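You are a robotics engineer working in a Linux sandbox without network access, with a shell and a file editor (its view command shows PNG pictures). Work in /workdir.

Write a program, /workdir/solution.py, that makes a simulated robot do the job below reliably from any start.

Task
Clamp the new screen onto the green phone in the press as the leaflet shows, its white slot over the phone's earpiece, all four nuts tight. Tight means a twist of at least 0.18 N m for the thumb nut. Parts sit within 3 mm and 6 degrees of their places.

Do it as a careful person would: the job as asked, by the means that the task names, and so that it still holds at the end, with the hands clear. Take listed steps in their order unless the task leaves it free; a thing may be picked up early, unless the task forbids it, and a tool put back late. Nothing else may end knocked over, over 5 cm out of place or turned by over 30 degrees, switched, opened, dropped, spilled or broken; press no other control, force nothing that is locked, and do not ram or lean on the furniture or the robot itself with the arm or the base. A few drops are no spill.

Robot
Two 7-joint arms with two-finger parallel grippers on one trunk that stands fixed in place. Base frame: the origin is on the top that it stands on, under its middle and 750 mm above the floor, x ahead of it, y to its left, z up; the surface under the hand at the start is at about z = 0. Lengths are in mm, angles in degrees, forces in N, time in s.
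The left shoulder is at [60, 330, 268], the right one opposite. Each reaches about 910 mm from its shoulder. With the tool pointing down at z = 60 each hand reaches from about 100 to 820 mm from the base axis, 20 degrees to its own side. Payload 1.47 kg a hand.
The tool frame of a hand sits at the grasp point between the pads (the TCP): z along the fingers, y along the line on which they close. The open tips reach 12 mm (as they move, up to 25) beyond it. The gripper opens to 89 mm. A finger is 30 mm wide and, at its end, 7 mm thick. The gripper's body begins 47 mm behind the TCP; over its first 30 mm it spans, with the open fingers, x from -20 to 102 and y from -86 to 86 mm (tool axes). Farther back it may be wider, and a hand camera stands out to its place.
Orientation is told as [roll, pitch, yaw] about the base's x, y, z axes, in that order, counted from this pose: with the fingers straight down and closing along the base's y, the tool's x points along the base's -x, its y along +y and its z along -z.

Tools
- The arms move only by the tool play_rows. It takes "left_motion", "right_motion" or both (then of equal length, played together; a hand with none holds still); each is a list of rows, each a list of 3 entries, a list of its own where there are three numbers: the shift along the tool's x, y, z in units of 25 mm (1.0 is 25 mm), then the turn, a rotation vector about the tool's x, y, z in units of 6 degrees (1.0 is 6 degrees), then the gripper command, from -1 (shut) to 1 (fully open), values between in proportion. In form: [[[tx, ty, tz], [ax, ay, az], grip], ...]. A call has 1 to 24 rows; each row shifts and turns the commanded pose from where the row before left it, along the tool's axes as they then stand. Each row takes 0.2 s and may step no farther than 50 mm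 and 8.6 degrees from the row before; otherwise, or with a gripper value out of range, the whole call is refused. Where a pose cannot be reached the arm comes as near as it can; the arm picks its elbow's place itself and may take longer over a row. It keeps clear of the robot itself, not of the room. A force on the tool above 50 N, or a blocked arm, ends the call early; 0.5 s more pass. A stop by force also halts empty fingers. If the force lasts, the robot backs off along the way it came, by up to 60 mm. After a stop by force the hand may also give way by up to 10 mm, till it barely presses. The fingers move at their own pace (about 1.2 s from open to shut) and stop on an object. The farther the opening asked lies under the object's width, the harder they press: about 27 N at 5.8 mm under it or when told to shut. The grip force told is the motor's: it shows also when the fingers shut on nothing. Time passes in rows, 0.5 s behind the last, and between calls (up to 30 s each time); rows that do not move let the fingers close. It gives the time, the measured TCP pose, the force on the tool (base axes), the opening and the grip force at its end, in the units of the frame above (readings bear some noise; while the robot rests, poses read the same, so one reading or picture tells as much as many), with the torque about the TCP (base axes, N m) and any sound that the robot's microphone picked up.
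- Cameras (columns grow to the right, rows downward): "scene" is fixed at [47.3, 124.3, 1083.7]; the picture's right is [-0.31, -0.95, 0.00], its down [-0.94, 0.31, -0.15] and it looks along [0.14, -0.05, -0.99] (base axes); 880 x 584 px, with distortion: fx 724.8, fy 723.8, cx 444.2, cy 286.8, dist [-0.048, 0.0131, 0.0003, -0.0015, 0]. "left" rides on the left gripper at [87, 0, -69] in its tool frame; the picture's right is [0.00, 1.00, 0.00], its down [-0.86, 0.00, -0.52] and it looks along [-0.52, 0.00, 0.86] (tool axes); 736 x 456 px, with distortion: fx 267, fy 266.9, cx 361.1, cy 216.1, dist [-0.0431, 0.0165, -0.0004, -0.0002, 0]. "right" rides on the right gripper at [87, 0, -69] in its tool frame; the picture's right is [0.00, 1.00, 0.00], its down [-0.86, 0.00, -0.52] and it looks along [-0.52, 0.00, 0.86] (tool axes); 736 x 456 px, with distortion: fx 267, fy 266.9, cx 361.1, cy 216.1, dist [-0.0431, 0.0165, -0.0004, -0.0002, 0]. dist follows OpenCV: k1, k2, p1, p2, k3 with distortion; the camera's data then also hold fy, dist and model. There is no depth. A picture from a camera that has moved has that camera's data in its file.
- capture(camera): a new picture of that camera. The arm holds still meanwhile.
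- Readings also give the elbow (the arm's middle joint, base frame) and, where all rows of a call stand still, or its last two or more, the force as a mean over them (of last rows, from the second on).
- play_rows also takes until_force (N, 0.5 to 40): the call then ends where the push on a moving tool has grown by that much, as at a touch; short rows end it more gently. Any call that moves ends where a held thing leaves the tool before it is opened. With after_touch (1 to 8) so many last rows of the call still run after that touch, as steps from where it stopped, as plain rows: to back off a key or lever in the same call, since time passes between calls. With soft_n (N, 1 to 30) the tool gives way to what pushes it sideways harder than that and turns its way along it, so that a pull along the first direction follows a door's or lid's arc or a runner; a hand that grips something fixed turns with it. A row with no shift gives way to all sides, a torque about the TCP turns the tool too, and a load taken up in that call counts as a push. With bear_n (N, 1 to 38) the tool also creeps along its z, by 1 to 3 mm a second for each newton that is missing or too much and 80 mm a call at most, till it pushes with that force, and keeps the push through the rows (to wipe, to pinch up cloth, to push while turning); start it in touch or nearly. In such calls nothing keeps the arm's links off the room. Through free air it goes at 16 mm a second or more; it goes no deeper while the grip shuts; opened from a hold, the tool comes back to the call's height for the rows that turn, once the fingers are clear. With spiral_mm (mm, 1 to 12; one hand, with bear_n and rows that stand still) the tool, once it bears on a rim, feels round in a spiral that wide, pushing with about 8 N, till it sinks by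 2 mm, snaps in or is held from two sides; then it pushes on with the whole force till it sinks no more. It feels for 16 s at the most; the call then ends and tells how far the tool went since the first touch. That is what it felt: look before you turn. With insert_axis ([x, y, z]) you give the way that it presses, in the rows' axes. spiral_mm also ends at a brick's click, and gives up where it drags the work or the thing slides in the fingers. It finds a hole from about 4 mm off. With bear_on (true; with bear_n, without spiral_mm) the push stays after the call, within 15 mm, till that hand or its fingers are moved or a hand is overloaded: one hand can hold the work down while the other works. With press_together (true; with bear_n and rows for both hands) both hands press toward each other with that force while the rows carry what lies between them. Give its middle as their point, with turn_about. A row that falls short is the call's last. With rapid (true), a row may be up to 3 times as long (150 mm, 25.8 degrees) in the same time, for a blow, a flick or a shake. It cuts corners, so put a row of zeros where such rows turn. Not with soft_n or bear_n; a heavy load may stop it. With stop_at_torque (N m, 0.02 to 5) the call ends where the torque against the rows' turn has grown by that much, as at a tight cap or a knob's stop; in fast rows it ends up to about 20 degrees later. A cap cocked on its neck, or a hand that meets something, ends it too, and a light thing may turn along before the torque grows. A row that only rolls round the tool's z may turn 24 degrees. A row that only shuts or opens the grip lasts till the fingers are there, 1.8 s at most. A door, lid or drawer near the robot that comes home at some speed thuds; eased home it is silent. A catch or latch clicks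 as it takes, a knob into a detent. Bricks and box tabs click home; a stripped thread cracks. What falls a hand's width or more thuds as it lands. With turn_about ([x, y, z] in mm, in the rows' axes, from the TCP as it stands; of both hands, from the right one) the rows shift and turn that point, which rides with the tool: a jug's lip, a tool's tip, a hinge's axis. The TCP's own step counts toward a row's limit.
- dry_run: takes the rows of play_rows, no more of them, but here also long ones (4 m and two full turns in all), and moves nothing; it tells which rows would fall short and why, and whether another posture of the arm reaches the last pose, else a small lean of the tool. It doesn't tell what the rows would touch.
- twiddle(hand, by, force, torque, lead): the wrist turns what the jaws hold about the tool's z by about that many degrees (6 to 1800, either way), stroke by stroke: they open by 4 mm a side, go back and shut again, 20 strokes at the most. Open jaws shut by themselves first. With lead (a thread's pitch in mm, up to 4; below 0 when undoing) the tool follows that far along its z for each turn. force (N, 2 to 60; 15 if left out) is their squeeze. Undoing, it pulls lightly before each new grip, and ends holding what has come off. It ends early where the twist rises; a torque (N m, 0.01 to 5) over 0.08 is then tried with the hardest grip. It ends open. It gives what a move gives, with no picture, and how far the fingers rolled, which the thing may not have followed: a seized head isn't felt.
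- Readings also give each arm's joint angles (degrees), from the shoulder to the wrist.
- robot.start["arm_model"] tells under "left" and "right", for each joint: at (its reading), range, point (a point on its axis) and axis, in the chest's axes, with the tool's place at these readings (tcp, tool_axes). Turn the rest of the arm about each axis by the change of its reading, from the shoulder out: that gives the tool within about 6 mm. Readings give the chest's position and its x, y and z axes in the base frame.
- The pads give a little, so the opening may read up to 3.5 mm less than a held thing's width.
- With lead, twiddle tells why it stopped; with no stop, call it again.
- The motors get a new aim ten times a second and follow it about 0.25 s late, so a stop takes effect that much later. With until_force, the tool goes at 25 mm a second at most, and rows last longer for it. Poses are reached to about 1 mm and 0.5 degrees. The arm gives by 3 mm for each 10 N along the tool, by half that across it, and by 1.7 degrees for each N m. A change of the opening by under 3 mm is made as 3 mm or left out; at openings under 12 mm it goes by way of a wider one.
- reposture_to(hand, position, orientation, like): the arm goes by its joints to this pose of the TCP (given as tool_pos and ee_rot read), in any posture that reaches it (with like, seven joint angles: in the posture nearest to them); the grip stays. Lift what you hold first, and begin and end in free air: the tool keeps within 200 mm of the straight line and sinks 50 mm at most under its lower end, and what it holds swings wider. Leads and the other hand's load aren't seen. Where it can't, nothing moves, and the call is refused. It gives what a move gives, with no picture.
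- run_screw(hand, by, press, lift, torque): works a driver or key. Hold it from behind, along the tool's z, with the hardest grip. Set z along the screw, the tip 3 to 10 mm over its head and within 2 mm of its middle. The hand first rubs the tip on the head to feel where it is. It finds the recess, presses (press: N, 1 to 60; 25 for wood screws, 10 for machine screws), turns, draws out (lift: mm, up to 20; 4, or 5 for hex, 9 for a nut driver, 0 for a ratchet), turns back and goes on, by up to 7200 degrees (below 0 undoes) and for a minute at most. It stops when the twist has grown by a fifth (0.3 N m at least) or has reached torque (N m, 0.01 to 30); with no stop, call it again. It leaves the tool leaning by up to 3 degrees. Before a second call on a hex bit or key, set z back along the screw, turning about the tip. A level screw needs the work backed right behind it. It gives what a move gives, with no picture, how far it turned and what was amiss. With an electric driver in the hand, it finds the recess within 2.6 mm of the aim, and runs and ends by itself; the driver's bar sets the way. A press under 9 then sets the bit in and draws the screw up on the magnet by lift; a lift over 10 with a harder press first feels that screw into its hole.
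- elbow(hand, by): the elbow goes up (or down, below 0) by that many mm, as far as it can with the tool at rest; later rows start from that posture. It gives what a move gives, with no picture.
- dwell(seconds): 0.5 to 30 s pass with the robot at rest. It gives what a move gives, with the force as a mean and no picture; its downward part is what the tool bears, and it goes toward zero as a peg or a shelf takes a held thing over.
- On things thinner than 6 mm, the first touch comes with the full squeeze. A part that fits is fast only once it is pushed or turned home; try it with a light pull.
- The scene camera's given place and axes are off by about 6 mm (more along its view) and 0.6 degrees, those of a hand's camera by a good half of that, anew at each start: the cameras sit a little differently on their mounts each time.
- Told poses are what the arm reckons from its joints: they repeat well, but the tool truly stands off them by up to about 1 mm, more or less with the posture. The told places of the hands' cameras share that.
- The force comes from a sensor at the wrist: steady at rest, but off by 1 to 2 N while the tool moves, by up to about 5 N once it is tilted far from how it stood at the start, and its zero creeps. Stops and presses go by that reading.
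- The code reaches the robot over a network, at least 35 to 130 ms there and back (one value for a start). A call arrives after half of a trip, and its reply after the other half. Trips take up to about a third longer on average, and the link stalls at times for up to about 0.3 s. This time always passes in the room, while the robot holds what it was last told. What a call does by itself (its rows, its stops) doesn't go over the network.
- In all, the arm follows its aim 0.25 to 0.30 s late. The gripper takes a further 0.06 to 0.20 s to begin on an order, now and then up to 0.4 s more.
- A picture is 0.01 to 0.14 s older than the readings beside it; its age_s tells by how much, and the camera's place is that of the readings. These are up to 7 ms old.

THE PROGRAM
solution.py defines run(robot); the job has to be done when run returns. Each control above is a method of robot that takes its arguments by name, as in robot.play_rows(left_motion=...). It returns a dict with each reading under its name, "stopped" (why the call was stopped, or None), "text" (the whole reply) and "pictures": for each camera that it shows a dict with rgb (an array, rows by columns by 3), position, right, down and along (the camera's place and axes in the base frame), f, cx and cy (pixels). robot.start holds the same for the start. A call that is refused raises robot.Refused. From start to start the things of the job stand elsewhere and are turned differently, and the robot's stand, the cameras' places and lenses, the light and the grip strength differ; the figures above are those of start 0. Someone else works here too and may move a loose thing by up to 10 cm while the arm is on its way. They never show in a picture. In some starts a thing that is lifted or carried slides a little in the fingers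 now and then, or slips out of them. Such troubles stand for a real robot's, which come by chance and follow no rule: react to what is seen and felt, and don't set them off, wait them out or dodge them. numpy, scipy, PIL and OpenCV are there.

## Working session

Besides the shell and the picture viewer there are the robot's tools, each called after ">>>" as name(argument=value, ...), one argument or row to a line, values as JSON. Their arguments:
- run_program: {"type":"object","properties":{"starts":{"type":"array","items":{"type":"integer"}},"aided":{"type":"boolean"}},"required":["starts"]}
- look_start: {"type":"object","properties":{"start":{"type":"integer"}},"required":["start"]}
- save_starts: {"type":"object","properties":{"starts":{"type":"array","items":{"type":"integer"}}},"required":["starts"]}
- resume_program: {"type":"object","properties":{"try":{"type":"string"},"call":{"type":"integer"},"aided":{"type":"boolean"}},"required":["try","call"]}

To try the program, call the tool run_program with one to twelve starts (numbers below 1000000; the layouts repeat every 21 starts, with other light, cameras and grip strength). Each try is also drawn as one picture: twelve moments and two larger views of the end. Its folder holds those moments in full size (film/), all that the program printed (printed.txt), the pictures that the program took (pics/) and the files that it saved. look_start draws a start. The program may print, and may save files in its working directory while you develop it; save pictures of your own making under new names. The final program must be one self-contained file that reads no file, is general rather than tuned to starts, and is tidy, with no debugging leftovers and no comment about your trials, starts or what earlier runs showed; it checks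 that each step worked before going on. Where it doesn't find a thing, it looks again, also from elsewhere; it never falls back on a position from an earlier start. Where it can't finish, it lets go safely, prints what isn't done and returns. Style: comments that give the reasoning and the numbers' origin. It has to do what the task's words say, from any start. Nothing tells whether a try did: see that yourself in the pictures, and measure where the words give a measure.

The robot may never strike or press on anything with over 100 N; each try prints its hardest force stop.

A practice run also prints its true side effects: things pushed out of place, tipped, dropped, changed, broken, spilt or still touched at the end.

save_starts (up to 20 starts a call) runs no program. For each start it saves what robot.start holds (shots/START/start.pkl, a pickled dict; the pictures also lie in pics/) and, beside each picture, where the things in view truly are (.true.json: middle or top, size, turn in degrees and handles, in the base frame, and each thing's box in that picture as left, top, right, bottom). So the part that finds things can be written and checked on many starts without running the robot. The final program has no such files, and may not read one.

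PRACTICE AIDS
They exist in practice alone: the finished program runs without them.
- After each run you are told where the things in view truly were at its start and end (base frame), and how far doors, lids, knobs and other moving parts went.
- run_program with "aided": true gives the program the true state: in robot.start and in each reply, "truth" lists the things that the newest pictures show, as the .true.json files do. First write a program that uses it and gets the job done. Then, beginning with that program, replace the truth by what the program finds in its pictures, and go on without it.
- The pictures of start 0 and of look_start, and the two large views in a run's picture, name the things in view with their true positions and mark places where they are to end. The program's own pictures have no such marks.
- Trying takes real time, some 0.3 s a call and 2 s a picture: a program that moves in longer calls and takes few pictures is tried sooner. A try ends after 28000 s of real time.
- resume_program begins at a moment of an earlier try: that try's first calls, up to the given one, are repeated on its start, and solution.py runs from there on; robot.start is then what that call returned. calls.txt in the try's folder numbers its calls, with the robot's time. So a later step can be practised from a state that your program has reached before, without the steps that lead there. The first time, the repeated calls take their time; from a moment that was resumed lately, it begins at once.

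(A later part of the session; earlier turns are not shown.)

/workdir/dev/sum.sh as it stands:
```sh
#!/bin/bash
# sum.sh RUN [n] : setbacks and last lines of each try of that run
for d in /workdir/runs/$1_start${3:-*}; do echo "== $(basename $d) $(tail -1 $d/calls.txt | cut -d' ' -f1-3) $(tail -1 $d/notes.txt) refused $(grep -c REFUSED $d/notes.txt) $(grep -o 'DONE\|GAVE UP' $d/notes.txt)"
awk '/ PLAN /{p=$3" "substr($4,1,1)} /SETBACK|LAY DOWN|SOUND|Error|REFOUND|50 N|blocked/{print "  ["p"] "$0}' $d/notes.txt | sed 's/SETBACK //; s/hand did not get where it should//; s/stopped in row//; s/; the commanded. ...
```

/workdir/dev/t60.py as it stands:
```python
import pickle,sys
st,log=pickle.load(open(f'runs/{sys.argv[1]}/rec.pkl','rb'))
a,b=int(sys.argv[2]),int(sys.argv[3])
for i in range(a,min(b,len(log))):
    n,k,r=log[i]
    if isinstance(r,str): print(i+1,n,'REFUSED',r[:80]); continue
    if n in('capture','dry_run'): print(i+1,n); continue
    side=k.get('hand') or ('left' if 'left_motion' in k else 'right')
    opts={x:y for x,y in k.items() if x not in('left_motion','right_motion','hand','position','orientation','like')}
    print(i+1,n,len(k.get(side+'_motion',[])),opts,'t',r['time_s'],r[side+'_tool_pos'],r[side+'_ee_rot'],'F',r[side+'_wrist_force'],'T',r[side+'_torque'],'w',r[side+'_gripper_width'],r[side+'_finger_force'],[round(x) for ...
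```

```bash
cd /workdir && for s in 358 359 361 363; do dev/sum.sh 061 22 $s; grep -n "DROP" runs/061_start$s/notes.txt | cut -c1-160; done
```

```text
== 061_start358 810 1533.4 s cpu 332 refused 1 GAVE UP
  [stop l] 135 the stop slipped out of the fingers
  [stop l] 142 REFOUND stop [306 477 10.5] 90 None 0.70 []
  [stop l] 164 REFOUND stop [293 499 0.00] 0.00 None 0.84 []
  [bar l] 302 the bar slipped out of the fingers
  [bar l] 309 REFOUND bar [416 246 0.00] 0.00 None 0.83 []
  [bar r] 345 the bar slipped out of the fingers
  [bar r] 352 REFOUND bar [191 199 0.00] 0.00 None 0.88 []
  [washer l] 423 the washer slipped out of the fingers
  [washer l] 430 REFOUND washer [307 205 0.00] 0.00 None 0.85 []
  [washer l] 485 the washer slipped out of the fingers
  [washer l] 498 REFOUND washer [249 206 10.1] 90 None 0.67 []
  [washer r] 506 the washer is not where it was
  [washer r] 579 REFOUND washer [222 -323 20] 90 None 0.60 []
  [washer r] 579 the washer can be neither grasped nor slid clear
  [washer r] 579 no hand can take the washer
  [washer r] 604 REFOUND washer [216 -349 22] 118 None 0.72 []
  [washer r] 604 the washer can be neither grasped nor slid clear
  [washer r] 604 no hand can take the washer
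  [washer r] 681 REFOUND washer [221 -431 10.1] 90 None 0.56 []
  [washer r] 709 REFOUND washer [221 -404 11.0] 76 None 0.52 []
  [washer r] 709 no hand can take the washer
  [washer r] 725 REFOUND washer [224 -409 10.1] 90 None 0.50 []
59:133 DROP stop 6 11 [370 476 59] []
161:300 DROP bar 6 11 [416 291 72] []
185:343 DROP bar 7 12 [302 198 58] []
231:421 DROP washer 5 10 [319 255 83] []
272:483 DROP washer 12 15 [284 351 97] []
== 061_start359 1473 3006.0 s cpu 688 refused 8 GAVE UP
  [stop r] 74 the stop slipped out of the fingers
  [stop r] 81 REFOUND stop [389 216 14.0] 0.00 None 0.89 []
  [stop r] 169 there is no free way for the right hand
  [stop r] 181 the stop slipped out of the fingers
  [stop r] 188 REFOUND stop [305 194 0.00] 0.00 None 0.85 []
  [bar l] 349 the bar slipped out of the fingers
  [bar l] 356 REFOUND bar [352 173 11.2] 45 None 0.73 []
  [bar l] 362 REFOUND nut [376 106 0.00] 0.00 None 0.90 []
  [bar l] 368 REFOUND bar [352 163 0.00] 0.00 None 0.77 []
  [bar l] 377 the left  ( 4 : the force on the tool changed by as m
  [bar l] 384 REFOUND bar [352 163 0.00] 0.00 None 0.86 []
  [bar l] 393 the left  ( 5 : the force on the tool changed by as m
  [bar l] 400 REFOUND bar [352 163 0.00] 0.00 None 0.85 []
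  [bar r] 413 the right  ( 5 : the force on the tool changed by as
  [bar r] 420 REFOUND bar [351 162 0.00] 0.00 None 0.73 []
  [bar r] 429 the right  ( 5 : the force on the tool changed by as
  [bar r] 436 REFOUND bar [351 162 0.00] 0.00 None 0.83 []
  [bar r] 445 the right  ( 5 : the force on the tool changed by as
  [bar r] 452 REFOUND bar [351 162 0.00] 0.00 None 0.77 []
  [bar l] 466 the left  ( 4 : the force on the tool changed by as m
  [bar l] 473 REFOUND bar [352 163 0.00] 0.00 None 0.80 []
  [bar l] 482 the left  ( 5 : the force on the tool changed by as m
23:72 DROP stop 14 19 [226 145 57] []
85:179 DROP stop 11 14 [346 162 58] []
192:347 DROP bar 26 31 [367 336 102] []
372:707 DROP washer 18 21 [320 344 98] []
== 061_start361 923 1672.5 s cpu 270 refused 0 GAVE UP
  [stop r] 54 the stop slipped out of the fingers
  [stop r] 61 REFOUND stop [75 159 0.00] 0.00 None 0.89 []
  [stop l] 166 the stop slipped out of the fingers
  [stop l] 173 REFOUND stop [323 381 33] 180 None 0.80 []
  [stop l] 194 REFOUND stop [448 456 10.5] 90 None 0.73 []
  [stop l] 250 the fingers did not get hold of the stop
  [stop l] 258 REFOUND stop [443 456 10.5] 90 None 0.76 []
  [stop l] 273 REFOUND stop [445 458 10.5] 90 None 0.75 []
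  [stop l] 285 the fingers did not get hold of the stop
  [stop l] 293 REFOUND stop [438 459 10.5] 90 None 0.76 []
  [stop l] 308 REFOUND stop [439 462 10.5] 90 None 0.79 []
  [stop l] 320 the fingers did not get hold of the stop
  [stop l] 328 REFOUND stop [434 463 10.5] 90 None 0.77 []
  [stop l] 343 REFOUND stop [436 467 10.5] 90 None 0.78 []
  [stop l] 365 REFOUND stop [429 461 0.00] 0.00 None 0.86 []
  [pad l] 423 the pad slipped out of the fingers
  [pad l] 430 REFOUND pad [377 359 31] 170 None 0.79 []
  [pad l] 453 REFOUND pad [461 409 7.7] 8.9 None 0.83 []
  [washer l] 649 the washer slipped out of the fingers
  [washer l] 656 REFOUND washer [344 420 59] 60 None 0.86 []
  [washer l] 660 the washer is not where it was
  [washer l] 667 REFOUND washer [317 302 0.00] 0.00 None 0.93 []
8:52 DROP stop 1 6 [142 102 58] []
72:164 DROP stop 17 19 [356 449 101] []
192:421 DROP pad 13 16 [368 369 90] []
329:647 DROP washer 11 13 [349 310 97] []
367:725 DROP washer 13 18 [368 406 98] []
== 061_start363 1414 2799.6 s cpu 535 refused 7 GAVE UP
  [stop l] 84 the stop slipped out of the fingers
  [stop l] 91 REFOUND stop [293 7.9 14.0] 0.00 None 0.86 []
  [pad l] 211 the pad slipped out of the fingers
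  [pad l] 218 REFOUND pad [369 64 64] 0.45 None 0.83 []
  [phone r] 255 the phone slipped out of the fingers
  [phone r] 262 REFOUND phone [239 218 0.00] 0.00 None 0.80 []
  [phone r] 270 the phone is not where it was
  [phone r] 277 REFOUND phone [190 133 0.00] 0.00 None 0.92 []
  [screen r] 309 the screen slipped out of the fingers
  [screen r] 316 REFOUND screen [320 276 9.5] 15.8 None 0.86 []
  [screen r] 316 no hand can take the screen
  [screen r] 322 REFOUND screen [320 276 8.9] 15.4 None 0.79 []
  [screen r] 342 REFOUND screen [266 276 0.00] 0.00 None 0.94 []
  [screen l] 359 LAY DOWN [454 126 1.7]
  [screen l] 364 the screen has slid in the fingers
  [screen l] 375 REFOUND screen [454 129 0.00] 0.00 None 1.00 []
  [screen r] 418 LAY DOWN [454 130 0.78]
  [screen r] 423 the screen has slid in the fingers
  [screen r] 431 REFOUND screen [454 134 0.00] 0.00 None 1.0 []
  [plate l] 484 the plate slipped out of the fingers
  [plate l] 491 REFOUND plate [437 243 1.5] 1.3 None 0.86 []
  [washer l] 563 the washer slipped out of the fingers
25:82 DROP stop 19 21 [315 -7.3 101] []
101:209 DROP pad 11 15 [317 65 93] []
124:253 DROP phone 4 9 [194 142 50] []
157:307 DROP screen 3 8 [249 228 46] []
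233:482 DROP plate 9 14 [413 175 80] []
285:561 DROP washer 8 13 [371 2.5 97] []
310:603 DROP washer 16 18 [262 38 98] []
328:685 DROP washer 7 12 [265 8.2 96] []
```

```bash
cd /workdir && cat src/e_room.py; cat dev/t77.py; cat dev/t74.py
```

```text
# --------------------------------------------------------------------------------------
# The room that is free: a map of heights over the table.
# --------------------------------------------------------------------------------------

CELL = 2.0
CELLS = grid(TABLE, CELL)
# What can't be seen over counts as this tall: the leaflet's top, the tallest thing within reach.
TALL = 265.0
# The camera mast, measured in the pictures: a round foot and a pole. Between them a plate points
# ahead and overhangs the table; a map can't hold that, so it is kept as a box, grown by 5 mm.
MAST = (Shape().solid(prism(disc(98), 0, 90)).solid(prism(oblong(70, 32, at=(-22, 0)), 0, TALL))
        .solid(prism(oblong(190, 52, at=(-18, 2)), 0, 0.1)))
OVERHANG = np.array([(-118, -29, 85), (82, 33, 110)])
# An arm's foot: a thin flange under a column. As dry_run tells, the robot keeps its fingers 85 mm from a
# column's axis from 31 mm up; only tips that reach in under that get nearer.
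FOOT = Shape().solid(prism(disc(128), 0, 14)).solid(prism(disc(96), 0, TALL))
# The screen's stand is a foot with two ribs, and the washers' rail a strip on a foot. The strip counts
# 3 mm lower than it is, as the fingers have to reach down close beside it.
STAND = functools.reduce(Shape.solid, (prism(oblong(106, 46), 0, 4), *(prism(oblong(10, 40, at=(x, 0)), 0, 12) for x in (42, -42))), Shape())
RAIL = Shape().solid(prism(oblong(196, 30), 0, 3.5)).solid(prism(oblong(190, 12), 0, 7))
COLUMNS, BERTH, BERTH_FROM = ((60, 330), (60, -330)), 87.0, 29.0


def cells_of(points):
    return (points[..., :2] - (TABLE[0], TABLE[2])) / CELL


def stamp(heights, things):
    """A copy of the map with the things, each a (shape, pose), standing on it."""
    heights = heights.copy()
    for shape, pose in things:
        for corners in shape.corners:
            points, mask = apply(pose, corners), np.zeros(heights.shape, np.uint8)
            fill(mask, cells_of(points)[:, ::-1])
            np.maximum(heights, mask * np.float32(points[:, 2].max()), out=heights)
    return heights


def carve(views, things):
    """The heights of whatever else stands on the table, the things being known.

    A point is free if views see bare wood or a known thing through it.
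    """
    clear = []
    for view in views:
        bare = np.maximum(view.colour('wood') > 0.8, cv2.dilate(view.cover(things), np.ones((7, 7))))
        # Small patches don't count: print and shiny metal can have the wood's colour too.
        clear.append(view.open_view * cv2.morphologyEx(bare, cv2.MORPH_OPEN, np.ones((11, 11))))
    levels = (2, 20, 32, 46, 62, 80, 100, 125, 155, 190, 225, TALL)
    heights, solid = np.zeros(CELLS.shape[:2], np.float32), True
    for low, high in zip(levels, levels[1:]):
        votes = sum(sample(image, view.pixels(CELLS + (0, 0, low))) for view, image in zip(views, clear))
        solid = solid & (votes < (0.9 if low == levels[0] else 1.9))
        heights[solid] = high
    return heights


def wary(heights, things):
    """Shiny metal mirrors the wood, so carving can cut a tall thing short. The heights are trusted only
    where a hand has to go, within 120 mm of the things; elsewhere all that stands counts as TALL."""
    far = ndimage.distance_transform_edt(stamp(np.zeros_like(heights), things) == 0) * CELL > 120
    return np.where(far & (heights > 0), TALL, heights).astype(np.float32)


def lean_leaflets(heights):
    """Cuts the leaflets down to their true shape: from a long straight foot they lean back at 60 degrees."""
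    x = CELLS[:, 0, 0]
    deep = ndimage.minimum_filter1d(heights > 0, 40, axis=0, origin=-20) & (x > 400)[:, None]
    front = np.where(deep.any(0), x[deep.argmax(0)], 0)
    usual = ndimage.median_filter(front, 101)
    runs, count = ndimage.label((abs(front - usual) <= 6) & (front > 410) & (front < 590))
    for run in range(1, count + 1):
        columns = np.flatnonzero(runs == run)
        if len(columns) * CELL > 100:
            span = slice(max(columns[0] - 8, 0), columns[-1] + 9)
            foot = front[columns].min()
            heights[x >= foot, span] = np.minimum(8 + np.tan(np.radians(60)) * (x[x >= foot, None] - foot), TALL)
    return heights


def open_ends(heights):
    """Where the wood ends along a straight line right across the map, the table ends. A hand may
    reach out over that edge, though nothing can be laid down there."""
    taken = (heights[30:280] > 0).mean(0)
    for side in (1, -1):
        for column in np.flatnonzero((taken[::side][3:] > 0.97) & (taken[::side][:-3] < 0.3)) + 3:
            beyond = heights[:, ::side][:, column - 3:column + 45]
            beyond[beyond == TALL] = 0.1
    return heights


def wall_up(heights):
    """Behind the farthest wood in view stands the room's wall, which no hand gets over."""
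    heights[np.flatnonzero((heights == 0).sum(1) > 15).max():] = 1000
    return heights


def widen(heights, by):
    size = 2 * int(np.ceil(by / CELL)) + 1
    return cv2.dilate(heights, cv2.getStructuringElement(cv2.MORPH_ELLIPSE, (size, size)))


def lattice(xs, ys, zs):
    return np.array(list(itertools.product(xs, ys, zs)), float)


@functools.lru_cache(maxsize=None)
def hand_points(opening):
    """Points on the fingers' ends, and on the rest of the hand and the wrist, in the tool frame."""
    tips, rest = [], []
    for k, (low, high) in enumerate(finger_sections(opening)):
        for share in (0, 0.25, 0.5, 0.75, 1) if k == 1 else (0, 0.5):
            half, inner, outer, z = np.add(low, share * np.subtract(high, low))
            ys = np.linspace(inner, outer, 2 if share % 0.5 else 3 if k < 2 else 4)
            (tips if k < 2 else rest).append(lattice(np.linspace(-half, half, 7 if k < 2 and share in (0, 0.5) else 3), np.r_[ys, -ys], [z]))
    rest.append(lattice(np.linspace(-36, 36, 5), np.linspace(-52, 52, 7), (-47, -100, -150)))
    rest.append(lattice(np.linspace(50, 104, 4), (-22, 0, 22), (-50, -95)))
    rest += [at_height(disc(84, sides=12), z) for z in (-190, -230, -270)]
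    return np.concatenate(tips), np.concatenate(rest)


def underside(kind):
    """Points on a part, near enough to each other that no stud on the widened map gets between them."""
    corners = np.concatenate(SHAPES[kind].corners)
    low, high = corners.min(0), corners.max(0)
    return lattice(*(np.linspace(a, b, int((b - a) / 18) + 2) for a, b in zip(low, high)))


# From this far behind a grasp the camera sees all of a part between the fingers.
HOVER = 75.0


def placed(points, poses):
    """The points in each of the poses."""
    return points @ np.swapaxes(poses[:, :3, :3], 1, 2) + poses[:, None, :3, 3]


def heights_at(heights, places):
    cells = np.clip(cells_of(places).round().astype(int), 0, np.array(heights.shape) - 1)
    return heights[cells[..., 0], cells[..., 1]]


class Room:
    """Tells how far a hand is from what stands on the table."""

    def __init__(self, heights):
        self.bare, self.near, self.wide = heights, widen(heights, 3), widen(heights, 10)

    def headroom(self, heights, points, poses, duck=False, fingers=False):
        """For each pose, how far the points stay above the map; below 0 they are in something.

        Only what ducks may be under the overhang or a column's berth: all else has to be free to go straight up.
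        """
        places = placed(points, poses)
        covered = ((places > OVERHANG[0]) & (places < OVERHANG[1]))[..., :3 if duck else 2].all(-1)
        ground = np.maximum(heights_at(heights, places), covered * OVERHANG[1, 2])
        for x, y in COLUMNS if fingers else ():
            ground[(np.hypot(places[..., 0] - x, places[..., 1] - y) < BERTH) & (places[..., 2] > BERTH_FROM * duck)] = TALL
        return (places[..., 2] - ground).min(1)

    def fits(self, poses, width, play, tight=False):
        """Whether a hand can come along its fingers to these poses and close on that width from so much
        play on each side: the fingers closely, the rest with room."""
        (tips, rest), (closing, _) = hand_points(round(width + 2 * play)), hand_points(round(width + play))
        free = np.ones(len(poses), bool)
        for back in (0, 5, 10, 18, 30, 45, 60, HOVER):
            way, duck = backed(poses[free], back), back < HOVER
            free[free] = ((self.headroom(self.bare if tight else self.near, np.r_[tips, closing], way, duck, True) > -0.5)
                          & (self.headroom(self.near if tight else self.wide, rest, way, duck) > 4))
        return free

    def clearance(self, poses, opening, load=np.zeros((0, 3)), closely=False):
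        """The headroom of a travelling hand, with the points of its load."""
        heights, (tips, rest) = self.bare if closely else self.wide, hand_points(round(opening))
        return np.minimum(self.headroom(heights, tips, poses, fingers=True), self.headroom(heights, np.r_[rest, load], poses))
from replay import *
b,view,R=bench_at('057_start334',102);R.i=103
calls=[]
orig=Arm.call
def call(s,tool,**k):
    r=None
    print(R.i+1,tool,len(k.get(s.side+'_motion',[])),{x:y for x,y in k.items() if x in('until_force',)},end=' ')
    r=orig(s,tool,**k);print(r);return r
Arm.call=call
oab=Errand.abandon
def ab(s): print('ABANDON at',place_of(s.arm.pose));raise End
Errand.abandon=ab
j=Job.__new__(Job);j.bench=b;j.planner=Planner(b)
try: j.put_on('stop')
except End: print('end')
from replay import *
import re
for d in sorted(glob.glob('/workdir/runs/05[67]_start*')):
    run=os.path.basename(d)
    if not os.path.exists(d+'/notes.txt'): continue
    L=open(d+'/notes.txt').read().split('\n');snap=None;out=[]
    for l in L:
        w=l.split()
        if len(w)>2 and w[1]=='SNAP': snap=int(w[2]);at=int(w[0])
        if len(w)>2 and w[1]=='sightings' and not(run.endswith('334') and at>250):
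            b,view,R=bench_at(run,snap);m=int(w[0])
            vs=[view(i) for i in range(at+1,m+1) if R.log[i-1][0]=='capture'][-3:]
            o=b.others(b.press);sh=max(Sight(v,*b.press.thing,o).share for v in vs)
            pose,ag=fit_edges('press',b.press.pose,vs,o,(1,1,0,0,0,1))
            s='%d:%.2f/%.2f'%(m,sh,ag)
            if sh>0.3:
                box=np.repeat(place_of(b.press.pose)[:2],2)+(-250,250,-250,250)
                c=candidates(('press',),vs,box)[:1]
                s+=' n%d '%sum(p.seat is not None for p in b.parts)+('g%.2f d%.0f'%(c[0][0],apart(c[0][2],b.press.pose)[0]) if c else 'none')
            out.append(s)
    print(run[-8:],' | '.join(out),flush=True)
```

```bash
cd /workdir && sed -n '272,330p' runs/061_start358/notes.txt | cut -c1-170; ls runs/061_start358; tail -5 runs/061_start358/printed.txt
```

```text
483 DROP washer 12 15 [284 351 97] []
485 SETBACK the washer slipped out of the fingers
485 SNAP 485
492 sightings [0.47 395 325 38 67] [0.47 390 317 35 67] [0.44 296 393 47 60]
498 sightings [0.67 249 206 10.1 90] [0.52 407 329 33 69] [0.16 358 356 62 82]
498 REFOUND washer [249 206 10.1] 90 None 0.67 []
498 SNAP 498
498 PLAN washer right [249 206 10.1] None 4.8 0.00 40 [70 33 0.02 105 -0.01 42 -129]
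505 follow [-0.38 0.00 0.00] 0.28 0.00
506 SETBACK the washer is not where it was
506 SNAP 506
513 sightings [0.43 381 312 45 69] [0.36 373 307 47 60] [0.25 109 359 14.5 -58]
523 sightings [0.47 396 328 41 71] [0.42 405 339 42 60] [0.19 353 337 51 80]
547 sightings [0.49 289 383 47 60] [0.47 90 -281 20 90] [0.46 392 329 47 60]
556 sightings [0.51 402 333 37 64] [0.50 398 328 37 63] [0.31 289 387 47 60]
562 sightings [0.44 401 338 45 63] [0.42 393 329 47 60] [0.20 320 360 45 20.0]
571 sightings [0.54 219 -325 12.0 48] [0.41 98 -286 20 90] [0.34 39 -276 10.0 0.00]
579 sightings [0.60 222 -323 20 90] [0.56 218 -331 20 90] [0.48 81 -281 10.0 0.00]
579 REFOUND washer [222 -323 20] 90 None 0.60 []
579 SNAP 579
579 SETBACK the washer can be neither grasped nor slid clear
579 SNAP 579
579 SETBACK no hand can take the washer
579 SNAP 579
590 sightings [0.45 80 -381 11.7 29] [0.41 221 -342 10.1 90] [0.40 221 -423 10.1 90]
604 sightings [0.72 216 -349 22 -62] [0.62 220 -428 11.3 59] [0.43 88 -379 10.0 0.00]
604 REFOUND washer [216 -349 22] 118 None 0.72 []
604 SNAP 604
604 SETBACK the washer can be neither grasped nor slid clear
604 SNAP 604
604 SETBACK no hand can take the washer
604 SNAP 604
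614 sightings [0.52 225 -416 10.1 90] [0.51 225 -416 10.1 90] [0.50 216 -342 12.9 -76]
626 sightings [0.50 219 -331 10.1 90] [0.50 222 -431 10.1 90] [0.48 76 -380 8.0 31]
654 sightings [0.66 123 -341 14.5 64] [0.54 290 385 43 54] [0.49 97 -292 10.1 90]
666 sightings [0.53 214 -424 10.1 90] [0.50 218 -337 10.1 90] [0.49 115 -336 14.5 13.5]
681 sightings [0.56 221 -431 10.1 90] [0.51 227 -344 20 90] [0.41 116 -344 10.1 90]
681 REFOUND washer [221 -431 10.1] 90 None 0.56 []
681 SNAP 681
686 DRAG washer [223 -431 20] [5.2 19.3 0.00] 0.00 9.1 []
687 dragged [228 -413 32] [0.30 -1.7 5.9] [] []
688 SNAP 688
699 sightings [0.50 222 -342 10.1 90] [0.46 113 -301 26 58] [0.46 224 -410 10.1 90]
709 sightings [0.52 221 -404 11.0 76] [0.49 218 -342 10.1 90] [0.39 73 -386 8.5 24]
709 REFOUND washer [221 -404 11.0] 76 None 0.52 []
709 SNAP 709
709 SETBACK no hand can take the washer
709 SNAP 709
717 sightings [0.50 222 -342 10.1 90] [0.48 226 -399 10.1 90] [0.41 284 351 58 0.00]
725 sightings [0.50 224 -409 10.1 90] [0.49 214 -342 10.1 90] [0.37 79 -379 10.3 27]
725 REFOUND washer [224 -409 10.1] 90 None 0.50 []
725 SNAP 725
731 DRAG washer [226 -409 20] [0.00 -20 0.00] 0.00 4.0 []
732 dragged [228 -430 28] [0.90 0.90 2.5] [] []
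733 SNAP 733
744 sightings [0.60 221 -409 8.8 89] [0.59 230 -341 10.1 90] [0.29 118 -324 26 33]
744 REFOUND washer [221 -409 8.8] 89 None 0.60 []
744 SNAP 744
744 SETBACK no hand can take the washer
calls.txt
film
film.png
notes.txt
pics
printed.txt
rec.pkl
snaps.pkl
solution.py
Not done (no hand can take the washer): 1 washer to put on, 4 nut to put on, 4 stop to make fast
```

```bash
cd /workdir && cat src/c_vision.py
```

```text
# --------------------------------------------------------------------------------------
# Pictures, and fitting shapes to their edges.
# --------------------------------------------------------------------------------------

# A hand's camera in the tool frame, as the robot's readings give it.
CAMERA = frame((87, 0, -70), np.array([(0, 1, 0), (-0.8560, 0, -0.5170), (-0.5170, 0, 0.8560)]).T)


class Mount:
    """What is learnt of a hand's camera: how it sits, how the arm stands off, how it sees the wood."""

    def __init__(self):
        self.camera, self.arm = np.eye(4), np.eye(4)
        self.known = False
        self.wood = None


class View:
    """A picture of a hand's camera."""

    def __init__(self, picture, mount, opening):
        self.rgb = picture['rgb']
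        axes = np.array([picture['right'], picture['down'], picture['along']]).T
        self.told = frame(picture['position'], Rotation.from_matrix(axes).as_matrix())
        self.mount, self.opening = mount, opening
        self.focal = np.array([picture['f'], picture.get('fy', picture['f'])])
        self.centre = np.array([picture['cx'], picture['cy']])
        self.distortion = picture.get('dist', (0, 0, 0, 0, 0))
        # Blur mixes light, not pixel values: only in linear light does an edge stay in its place.
        self.light = cv2.GaussianBlur((self.rgb.astype(np.float32) / 255) ** 2.2, (0, 0), 0.6)
        self.cache = {}

    @property
    def pose(self):
        return self.mount.arm @ self.told @ self.mount.camera

    @property
    def tool(self):
        return self.mount.arm @ self.told @ inverse(CAMERA)

    @property
    def hand(self):
        """The hand as a thing that hides others; widely, while the camera's place on it is unsure."""
        return hand_shape(round(self.opening), 1.5 if self.mount.known else 6.0), self.tool

    def pixels(self, points, camera=None):
        """Where points of the base frame show; those behind the camera fall far outside."""
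        camera = self.pose if camera is None else camera
        seen = (points - camera[:3, 3]) @ camera[:3, :3]
        depth = np.maximum(seen[..., 2], 1e-3)
        x, y = seen[..., 0] / depth, seen[..., 1] / depth
        k1, k2, p1, p2, k3 = self.distortion
        r = np.minimum(x * x + y * y, 4.0)
        radial = 1 + r * (k1 + r * (k2 + r * k3))
        bent = np.stack([x * radial + 2 * p1 * x * y + p2 * (r + 2 * x * x),
                         y * radial + p1 * (r + 2 * y * y) + 2 * p2 * x * y], -1)
        return np.clip(self.centre + self.focal * bent, -1e4, 1e4)

    def within(self, pixels, margin=4):
        size = np.array(self.rgb.shape[1::-1])
        return ((pixels > margin) & (pixels < size - 1 - margin)).all(-1)

    def cover(self, things):
        """A picture that is 1 where the things, each a (shape, pose), stand."""
        mask = np.zeros(self.rgb.shape[:2], np.uint8)
        camera = self.pose
        for shape, pose in things:
            for corners in shape.corners:
                # Filled with points, as the lens bends long edges and parts may lie behind it.
                pairs = corners[:, None] + (corners - corners[:, None]) * np.linspace(0, 0.5, 5)[:, None, None, None]
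                points = apply(pose, (pairs if len(corners) <= 8 else corners).reshape(-1, 3))
                points = points[(points - place_of(camera)) @ camera[:3, 2] > 10]
                if len(points):
                    fill(mask, self.pixels(points, camera))
        return mask

    @property
    def open_view(self):
        """1 where the picture isn't taken up by the hand."""
        if self.cache.get('known') != self.mount.known:
            self.cache.update(known=self.mount.known, open=1 - self.cover([self.hand]).astype(np.float32))
        return self.cache['open']

    @property
    def tints(self):
        """Red over green, blue over green and brightness, as logarithms: shade changes only the last."""
        red, green, blue = cv2.split(np.log(self.light + 0.004))
        return np.dstack([red - green, blue - green, (red + green + blue) / 3])

    def colour(self, name):
        """How much each pixel looks like that stuff, from 0 to 1."""
        if name not in self.cache:
            self.cache.update(colours(*cv2.split(self.tints - self.mount.wood)))
        return self.cache[name] / np.float32(255)

    def seek_colour(self, kind, press):
        """Makes the colour 'sought' that of a kind, the stricter one where the view shows the press."""
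        plain = self.colour(COLOUR[kind])
        own = self.colour(kind) if kind in self.cache else plain
        self.cache['sought'] = as_bytes(np.where(self.cover(press) > 0, own, np.maximum(own, plain)))


def colours(red, blue, bright):
    """Sorts tints that are taken relative to the table's wood, which undoes a camera's colour cast.

    As (red, blue) the stuffs lie at: yellow plastic and brass (0, -1.4), the pad (1.5, 0), the bars (-2, 1.9), the
    press (-0.85, 0.8), the phone's shell (-1.25, 0.3), and all that is white, grey or black (-0.45, 0.6). The
    thresholds run about midway between them. Brass that glares drifts to (-0.55, 0), and the wood's
    grain runs out to (0.18, -0.32).
    """
    grain = np.clip((0.18 * red - 0.32 * blue) / 0.135, -0.3, 1)
    wood = ramp(np.hypot(red - 0.18 * grain, blue + 0.32 * grain), 0.32, 0.18)
    # Light and dark are judged against the wood nearby, since the lighting is uneven.
    bright = bright - cv2.blur(wood * bright, (101, 101)) / (cv2.blur(wood, (101, 101)) + 0.05)
    grey = ramp(np.hypot(red + 0.55, blue - 0.7), 0.6, 0.4)
    teal = grey * ramp(red, -0.55, -0.7) * ramp(bright, -2.0, -1.4)
    orange = ramp(red, 0.35, 0.55) * ramp(red, 1.3, 1.1) * ramp(blue, 0.0, -0.2)
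    neutral, dark = grey * ramp(red, -0.8, -0.62), ramp(bright, -1.0, -1.6)
    found = {
        'wood': wood,
        'yellow': ramp(-blue - 1.2 * np.clip(red, -0.55, 0), 0.42, 0.75) * ramp(red, 0.9, 0.6),
        'red': ramp(red, 0.8, 1.15) * ramp(blue, -0.6, -0.35),
        'blue': ramp(blue, 1.1, 1.45),
        'teal': teal,
        'orange': orange,
        'dark': grey * dark,
        'light': grey * ramp(bright, -1.5, -0.9),
        'white': grey * ramp(red, -0.7, -0.55) * ramp(bright, -0.5, 0.2),
        'grey': np.maximum(grey, orange),
        # On the press, the grey parts have to be told from its base and from each other. Glass may glare.
        'phone': np.maximum.reduce([neutral, orange, ramp(np.hypot(red + 1.25, blue - 0.3), 0.4, 0.25)]),
        'screen': neutral * (1 + dark) / 2,
        'plate': neutral * (1 - dark),
    }
    return {name: as_bytes(share) for name, share in found.items()}


def as_bytes(share):
    """A share from 0 to 1 in steps of 1/255; the many maps of a survey would otherwise take some 200 MB."""
    return (255 * share + 0.5).astype(np.uint8)


def fill(mask, pixels):
    cv2.fillConvexPoly(mask, cv2.convexHull((16 * pixels).round().astype(np.int32)), 1, shift=4)


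def sample(image, pixels, outside=0.0, smooth=cv2.INTER_LINEAR):
    """The image's values at an array of pixel places of two dimensions."""
    return cv2.remap(image, pixels.astype(np.float32), None, smooth,
                     borderMode=cv2.BORDER_CONSTANT, borderValue=(outside,) * 4)


def hidden_by(things, eye, points):
    hidden = np.zeros(len(points), bool)
    for shape, pose in things:
        back = inverse(pose)
        hidden |= shape.hides(apply(back, eye), apply(back, points))
    return hidden


class Sight:
    """The edges of one shape that one view shows, and where the picture has them. With `behind`,
    only those that this thing would hide if it were there."""

    def __init__(self, view, shape, pose, others=(), behind=None):
        self.view = view
        eye = place_of(view.pose)
        own_eye = apply(inverse(pose), eye)
        edges = shape.edges
        toward = unit(own_eye - edges[:, :3])
        facing1, facing2 = (toward * edges[:, 6:9]).sum(1), (toward * edges[:, 9:12]).sum(1)
        shows = ((facing1 > 0) != (facing2 > 0)) | ((edges[:, 12] > 0) & (np.maximum(facing1, facing2) > 0))
        edges = edges[shows]
        points = apply(pose, edges[:, :3])
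        clear = ~shape.hides(own_eye, edges[:, :3]) | (edges[:, 6:9] == edges[:, 9:12]).all(1)
        total = clear.sum()
        clear &= view.within(view.pixels(points)) & ~hidden_by([view.hand, *others], eye, points)
        self.share = clear.sum() / max(total, 1)
        if behind:
            clear &= hidden_by([behind], eye, points)
        self.points, self.ways = edges[clear, :3], edges[clear, 3:6]
        self.weight = np.zeros(len(self.points))

    def seek(self, pose, camera, reach):
        """Finds each sample's edge in the picture, at most `reach` pixels across from it."""
        view = self.view
        pixels = view.pixels(apply(pose, self.points), camera)
        along = unit(view.pixels(apply(pose, self.points + 0.1 * self.ways), camera) - pixels)
        self.across = along[:, ::-1] * (-1, 1)
        steps = np.arange(-reach - 1, reach + 1.01, 0.5)
        lines = pixels[:, None] + self.across[:, None] * steps[:, None]
        profile = sum(sample(view.light, lines + k * along[:, None], smooth=cv2.INTER_CUBIC) for k in (-1, 0, 1)) / 3
        # The step in the light, relative to the light there: about 1 for a plain edge.
        slope = norm(profile[:, 2:] - profile[:, :-2]) * 4 / (abs(profile.mean((1, 2)))[:, None] + 0.006) ** 0.75
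        before, here, after, steps = slope[:, :-2], slope[:, 1:-1], slope[:, 2:], steps[2:-2]
        merit = np.where((here >= before) & (here > after), here * np.exp(-(steps / reach) ** 2), 0)
        best = np.arange(len(merit)), merit.argmax(1)
        bend = np.minimum(before[best] - 2 * here[best] + after[best], -1e-6)
        offset = steps[best[1]] + 0.25 * (before[best] - after[best]) / bend
        strength = np.where(merit[best] > 0, here[best], 0)
        self.weight = np.where(strength > 0.3, np.minimum(strength / 1.5, 1), 0)
        self.found = pixels + self.across * np.clip(offset, -reach, reach)[:, None]

    def misses(self, pose, camera):
        return ((self.view.pixels(apply(pose, self.points), camera) - self.found) * self.across).sum(1)


def adjust(sights, poses, spread, reaches):
    """Finds the numbers x for which the shapes' edges lie best on the pictures' edges.

    poses(x) gives a (shape's pose, camera's pose) for each sight. `spread` is how far each
    number is expected to be from zero; zero holds it. The search narrows through `reaches`.
    """
    spread = np.array(spread, float)
    x, free = np.zeros(len(spread)), np.flatnonzero(spread)
    used = [k for k, sight in enumerate(sights) if len(sight.points)]

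    def misses(x):
        pairs = poses(x)
        return np.concatenate([sights[k].misses(*pairs[k]) for k in used])

    for reach in reaches if used else ():
        pairs = poses(x)
        for k in used:
            sights[k].seek(*pairs[k], reach)
        trust = np.concatenate([sights[k].weight for k in used]) ** 2
        miss = misses(x)
        slopes = np.array([(misses(x + 0.01 * np.eye(len(x))[i]) - miss) / 0.01 for i in free]).T
        step = np.zeros(len(free))
        for _ in range(5):
            # Cauchy weights shed the samples that found another edge. A sample counts as good to a
            # pixel only, because neighbouring samples share their errors.
            weight = trust / (1 + ((miss + slopes @ step) / (reach / 4)) ** 2)
            prior = spread[free] ** -2.0
            step = -np.linalg.solve(slopes.T @ (slopes * weight[:, None]) + np.diag(prior),
                                    slopes.T @ (weight * miss) + prior * x[free])
        x[free] += step
    return x


def hits(sights, pose):
    """For each sample of the edges in view, whether the picture has it within a pixel of its place."""
    found = []
    for sight in sights:
        if len(sight.points):
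            sight.seek(pose, None, 2.0)
            found.extend((sight.weight > 0) & (abs(sight.misses(pose, None)) < 0.9))
    return found


def agreement(sights, pose):
    return np.mean(hits(sights, pose) or 0.0)
```

```bash
cd /workdir && cat dev/lib.py dev/pics.py dev/zoom.py dev/zp.py; python3 dev/t60.py 061_start358 484 524
```

```text
import glob,pickle,sys,os
sys.path.insert(0,'/workdir/dev')
from sheet import sheet
def source(): return ''.join(open(f).read() for f in sorted(glob.glob('/workdir/src/*.py')))
import numpy as np
np.set_printoptions(suppress=True,linewidth=200,precision=2)
def note(*a): pass
def truth(*a): pass
exec(source(),globals())
NAMES={'press base':'press','corner stop':'stop','silicone pad':'pad','screenless phone':'phone','new screen':'screen','press plate':'plate','clamp bar':'bar','thick washer':'washer','thumb nut':'nut'}
def true_pose(t):
    k=NAMES[t['name']];c=t['centre'];T=upright(c[0],c[1],t['yaw'],t['foot_top_z'][0])
    if k=='stop':T=T@shift(8,8)
    if k=='bar':T=T@turn(z=90)
    return k,T
def load(run):
    L=pickle.load(open(f'/workdir/runs/{run}/log.pkl','rb'));m={'left':Mount(),'right':Mount()};V=[];tr={}
    for l in L:
        for t in l[2].get('truth',[]):
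            if t['name'] in NAMES: tr[(t['name'],tuple(t['centre']))]=true_pose(t)
        if l[1]=='scene':continue
        v=View(l[2]['pictures'][l[1]],m[l[1]],l[3][l[1]+'_gripper_width']);v.side=l[1];v.tag=l[0];V.append(v)
    return V,m,list(tr.values())
SURVEYS=sorted([os.path.basename(d) for d in glob.glob('/workdir/runs/01[01]_start*')],key=lambda s:int(s.split('start')[1])%21)
def draw(v,items,scale=2,crop=True,pad=10,size=None):
    """items: list of base-frame point arrays"""
    im=cv2.resize(v.rgb,None,fx=scale,fy=scale,interpolation=cv2.INTER_CUBIC);al=[]
    for P in items:
        uv=(v.pixels(P)+.5)*scale-.5;al.append(uv)
        for u in uv: cv2.circle(im,(int(u[0]*16),int(u[1]*16)),14,(255,0,255),-1,cv2.LINE_AA,4)
    if crop:
        uv=np.concatenate(al);lo=np.maximum(uv.min(0)-pad*scale,0).astype(int);hi=(uv.max(0)+pad*scale).astype(int);im=im[lo[1]:hi[1],lo[0]:hi[0]]
    if size: f=size/max(im.shape[:2]);im=cv2.resize(im,None,fx=f,fy=f,interpolation=cv2.INTER_AREA)
    return np.ascontiguousarray(im)
def start_truth(s):
    import json;tr={}
    for f in glob.glob(f'/workdir/shots/{s}/**/*.true.json',recursive=True):
        d=json.load(open(f));d=d if isinstance(d,list) else d.get('things',d)
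        for t in d:
            if t['name'] in NAMES: tr[(t['name'],tuple(t['centre']))]=true_pose(t)
    return list(tr.values())
def loadcal(run):
    V,m,tr=load(run);c,p=pickle.load(open('/workdir/dev/cal.pkl','rb'))[run]
    for h in m: m[h].camera,m[h].arm=c[h];m[h].known=True
    return V,m,p
def loadfound(run):
    V,m,tr=load(run);c,p=pickle.load(open('/workdir/dev/found.pkl','rb'))[run]
    for h in m: m[h].camera,m[h].arm,m[h].wood=c[h];m[h].known=True
    return V,m,p
def u8(a): return (np.clip(a,0,1)*255).astype(np.uint8)
# pics.py RUN half call call ... : crops round the fingertips of those captures -> /tmp/v.png
from replay import *
R=Replay(sys.argv[1]);h=int(sys.argv[2]);ims=[]
for n in map(int,sys.argv[3:]):
    while R.log[n-1][0]!='capture': n+=1
    c=R.log[n-1][1]['camera'];im=R.pic(n,c)[...,::-1]
    if h: im=np.pad(im,((200,200),(200,200),(0,0)))[200+230-h:200+230+h,200+361-h:200+361+h];im=cv2.resize(im,(400,400),interpolation=cv2.INTER_CUBIC)
    im=np.ascontiguousarray(im);cv2.putText(im,str(n),(5,20),0,.7,(0,255,0),2);ims.append(im)
w=4 if h else 2
while len(ims)%w: ims.append(ims[0]*0)
cv2.imwrite('/tmp/v.png',np.vstack([np.hstack(ims[i:i+w]) for i in range(0,len(ims),w)]))
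# zoom.py half RUN:call,call ... : crops round the press in those captures
from replay import *
ims=[];half=float(sys.argv[1])
for spec in sys.argv[2:]:
    run,calls=spec.split(':');S=sorted(pickle.load(open(f'/workdir/runs/{run}/snaps.pkl','rb')));off=S[0]
    for n in map(int,calls.split(',')):
        b,view,R=bench_at(run,max(s for s in S if s<=n and s>0))
        while R.log[n-off-1][0]!='capture': n+=1
        v=view(n-off);c=v.pixels(apply(b.press.pose,(0,0,35)));r=half*267/norm(place_of(v.pose)-apply(b.press.pose,(0,0,35)))
        M=np.array([[200/r,0,200-c[0]*200/r],[0,200/r,200-c[1]*200/r]]);im=cv2.warpAffine(v.rgb,M,(400,400),flags=cv2.INTER_CUBIC)[...,::-1].copy()
        cv2.putText(im,f'{run[-3:]}:{n}',(5,20),0,.6,(0,255,0),2);ims.append(im)
w=4 if len(ims)%4==0 else 3
while len(ims)%w: ims.append(ims[0]*0)
cv2.imwrite('/tmp/v.png',np.vstack([np.hstack(ims[i:i+w]) for i in range(0,len(ims),w)]))
# zp.py half x,y,z RUN:call,call ... : crops round a point, with the supports drawn
from replay import *
ims=[];half=float(sys.argv[1]);P=np.array(eval(sys.argv[2]),float)
for spec in sys.argv[3:]:
    run,calls=spec.split(':');S=sorted(pickle.load(open(f'/workdir/runs/{run}/snaps.pkl','rb')));off=S[0]
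    for n in map(int,calls.split(',')):
        b,view,R=bench_at(run,max(s for s in S if s<=n and s>0))
        while R.log[n-off-1][0]!='capture': n+=1
        v=view(n-off);c=v.pixels(P);r=half*267/norm(place_of(v.pose)-P)
        M=np.array([[200/r,0,200-c[0]*200/r],[0,200/r,200-c[1]*200/r]]);im=cv2.warpAffine(v.rgb,M,(400,400),flags=cv2.INTER_CUBIC)[...,::-1].copy()
        for sh,pose in b.supports.values():
            for cs in sh.corners:
                q=v.pixels(apply(pose,cs[len(cs)//2:]))@M[:,:2].T+M[:,2]
                if abs(q).max()<3000: cv2.polylines(im,[q.round().astype(np.int32)],True,(0,0,255),1)
        cv2.putText(im,f'{run[-3:]}:{n}',(5,20),0,.6,(0,255,0),2);ims.append(im)
w=4 if len(ims)%4==0 else 3
while len(ims)%w: ims.append(ims[0]*0)
cv2.imwrite('/tmp/v.png',np.vstack([np.hstack(ims[i:i+w]) for i in range(0,len(ims),w)]))
485 play_rows 3 {} t 745.8 [284.1, 351.2, 172.6] [0.1, -0.1, 19.3] F [0.1, -0.1, 0.1] T [0.01, 0.0, 0.01] w 29.6 0.0 [15, -53, -19, 165, -17, 67, -151] 
486 play_rows 1 {} t 748.2 [284.3, 351.2, 172.2] [0.1, 0.0, 19.3] F [0.0, -0.2, 0.1] T [0.02, 0.01, 0.02] w 88.9 0.0 [15, -53, -19, 165, -17, 67, -151] 
487 reposture_to 0 {} t 750.1 [285.2, 351.1, 149.7] [0.3, -0.1, 90.0] F [-0.1, -0.1, 0.1] T [0.01, -0.01, 0.02] w 88.9 0.0 [-6, -48, 0, 168, 0, 60, -95] 
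488 capture
489 reposture_to 0 {} t 753.4 [284.8, 351.5, 150.5] [0.1, -0.1, -150.0] F [-0.1, -0.2, -0.2] T [0.03, -0.01, 0.03] w 88.9 0.0 [-7, -49, 2, 169, 2, 60, 23] 
490 capture
491 reposture_to 0 {} t 756.7 [285.1, 351.5, 150.1] [0.0, -0.2, -30.0] F [0.0, 0.0, 0.1] T [0.0, 0.0, 0.01] w 88.9 0.0 [-8, -49, 3, 169, 3, 60, 142] 
492 capture
493 reposture_to 0 {} t 771.6 [395.8, 325.5, 149.6] [0.2, 0.1, 30.3] F [0.1, -0.2, 0.1] T [0.03, 0.01, 0.02] w 88.9 0.1 [3, -20, -2, 150, -1, 50, -148] 
494 capture
495 reposture_to 0 {} t 775.0 [396.3, 325.6, 150.2] [0.1, -0.1, 150.1] F [0.0, 0.2, 0.2] T [-0.02, 0.01, 0.02] w 88.9 0.0 [1, -20, 0, 150, 0, 49, -29] 
496 capture
497 reposture_to 0 {} t 778.3 [395.7, 326.3, 149.5] [0.1, 0.0, -89.7] F [-0.1, -0.1, 0.2] T [0.01, -0.01, 0.02] w 88.9 0.0 [-1, -20, 2, 151, 1, 49, 90] 
498 capture
499 reposture_to 0 {} t 788.3 [321.9, 700.0, 340.0] [0.1, -0.2, -124.7] F [0.0, -0.2, 0.0] T [0.03, 0.0, 0.01] w 88.9 0.1 [-53, -5, -2, 104, 0, 81, 1] 
500 play_rows 1 {} t 789.8 [320.3, -700.2, 340.5] [0.1, 0.1, 125.0] F [0.3, -0.1, 0.5] T [0.01, 0.09, 0.03] w 16.4 0.0 [-54, -5, -1, 104, 0, 81, 0] 
501 reposture_to 0 {} t 791.2 [255.3, -608.4, 340.5] [0.1, 0.2, 125.0] F [0.4, 0.1, 0.4] T [-0.02, 0.08, 0.03] w 16.4 0.1 [-53, -27, -1, 124, -1, 83, 1] 
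502 reposture_to 0 {} t 793.5 [398.4, -343.9, 340.8] [-0.1, -0.1, -107.5] F [0.6, -0.3, 0.4] T [0.03, 0.11, 0.03] w 16.4 0.0 [4, -27, -4, 124, -2, 83, -73] 
503 reposture_to 0 {} t 795.8 [278.0, -70.0, 340.8] [0.1, -0.1, 20.0] F [0.5, -0.6, 0.2] T [0.04, 0.12, 0.01] w 16.4 0.0 [60, -27, -8, 124, -3, 83, -146] 
504 reposture_to 0 {} t 797.8 [248.4, 203.9, 113.0] [0.1, 0.3, 20.0] F [0.5, -0.3, 0.5] T [0.04, 0.1, 0.02] w 16.4 0.0 [69, 25, 2, 103, -1, 52, -129] 
505 capture
506 play_rows 3 {} t 799.2 [248.7, 203.5, 188.2] [0.0, -0.1, 20.0] F [0.5, 0.0, 0.6] T [-0.02, 0.09, 0.03] w 16.4 0.1 [68, 20, 3, 98, -1, 62, -129] 
507 play_rows 1 {} t 801.6 [248.6, 203.5, 187.7] [0.0, 0.0, 19.9] F [0.3, -0.2, 0.5] T [0.02, 0.06, 0.02] w 88.9 0.1 [68, 20, 3, 98, -1, 62, -129] 
508 reposture_to 0 {} t 802.7 [247.1, 207.1, 149.9] [0.0, 0.0, 30.0] F [0.7, -0.1, 0.4] T [0.0, 0.13, 0.03] w 88.9 0.2 [67, 23, 5, 100, -2, 57, -138] 
509 capture
510 reposture_to 0 {} t 806.0 [248.7, 205.8, 149.9] [0.1, -0.1, -90.0] F [0.4, 0.1, 0.4] T [-0.02, 0.08, 0.03] w 88.9 0.0 [71, 23, 0, 100, 0, 57, -19] 
511 capture
512 reposture_to 0 {} t 809.3 [249.1, 205.4, 150.3] [0.0, 0.0, 150.0] F [0.7, -0.1, 0.6] T [-0.01, 0.12, 0.03] w 88.9 0.2 [72, 23, -1, 100, 0, 57, 100] 
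513 capture
514 reposture_to 0 {} t 816.6 [279.3, -69.6, 340.8] [-0.1, 0.2, 149.8] F [0.4, 0.0, 0.7] T [-0.03, 0.1, 0.02] w 88.9 0.2 [59, -27, -7, 124, -4, 83, 84] 
515 reposture_to 0 {} t 818.7 [399.9, -345.7, 341.3] [0.1, 0.0, 137.3] F [0.5, 0.2, 0.4] T [-0.04, 0.1, 0.02] w 88.9 0.0 [2, -27, -3, 124, -2, 83, 42] 
516 reposture_to 0 {} t 820.8 [255.6, -608.5, 341.0] [0.1, -0.2, 124.9] F [0.3, 0.1, 0.3] T [-0.01, 0.07, 0.02] w 88.9 0.0 [-55, -27, 0, 124, 0, 83, 0] 
517 reposture_to 0 {} t 822.2 [320.4, -700.6, 340.2] [0.2, -0.2, 125.0] F [0.5, 0.0, 0.6] T [-0.01, 0.09, 0.02] w 88.9 0.0 [-54, -5, -1, 104, 0, 81, 0] 
518 reposture_to 0 {} t 826.1 [381.8, 312.0, 150.0] [0.1, -0.3, 30.1] F [-0.1, -0.2, 0.0] T [0.03, -0.01, 0.02] w 88.9 0.0 [4, -23, -1, 153, -1, 50, -146] 
519 capture
520 reposture_to 0 {} t 829.4 [382.7, 312.3, 149.3] [0.1, -0.1, 149.9] F [0.0, -0.1, 0.2] T [0.02, 0.01, 0.02] w 88.9 0.1 [4, -22, 0, 153, 0, 50, -27] 
521 capture
522 reposture_to 0 {} t 832.7 [382.3, 312.5, 150.1] [0.1, 0.0, -90.0] F [0.1, 0.0, 0.0] T [0.01, 0.02, 0.02] w 88.9 0.0 [3, -23, 0, 153, 0, 50, 93] 
523 capture
524 reposture_to 0 {} t 843.9 [350.4, 18.5, 314.9] [0.0, 31.1, 90.3] F [-0.5, -0.2, -0.3] T [0.0, -0.07, 0.05] w 88.9 0.0 [54, -26, -15, 136, 22, 51, -62] 
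```

```bash
cd /workdir && export OMP_NUM_THREADS=1 && python3 dev/zp.py 60 249,206,10 061_start358:488,490,492,494,496,498,505,509,511,513,519,521
```

```text
(no output)
```

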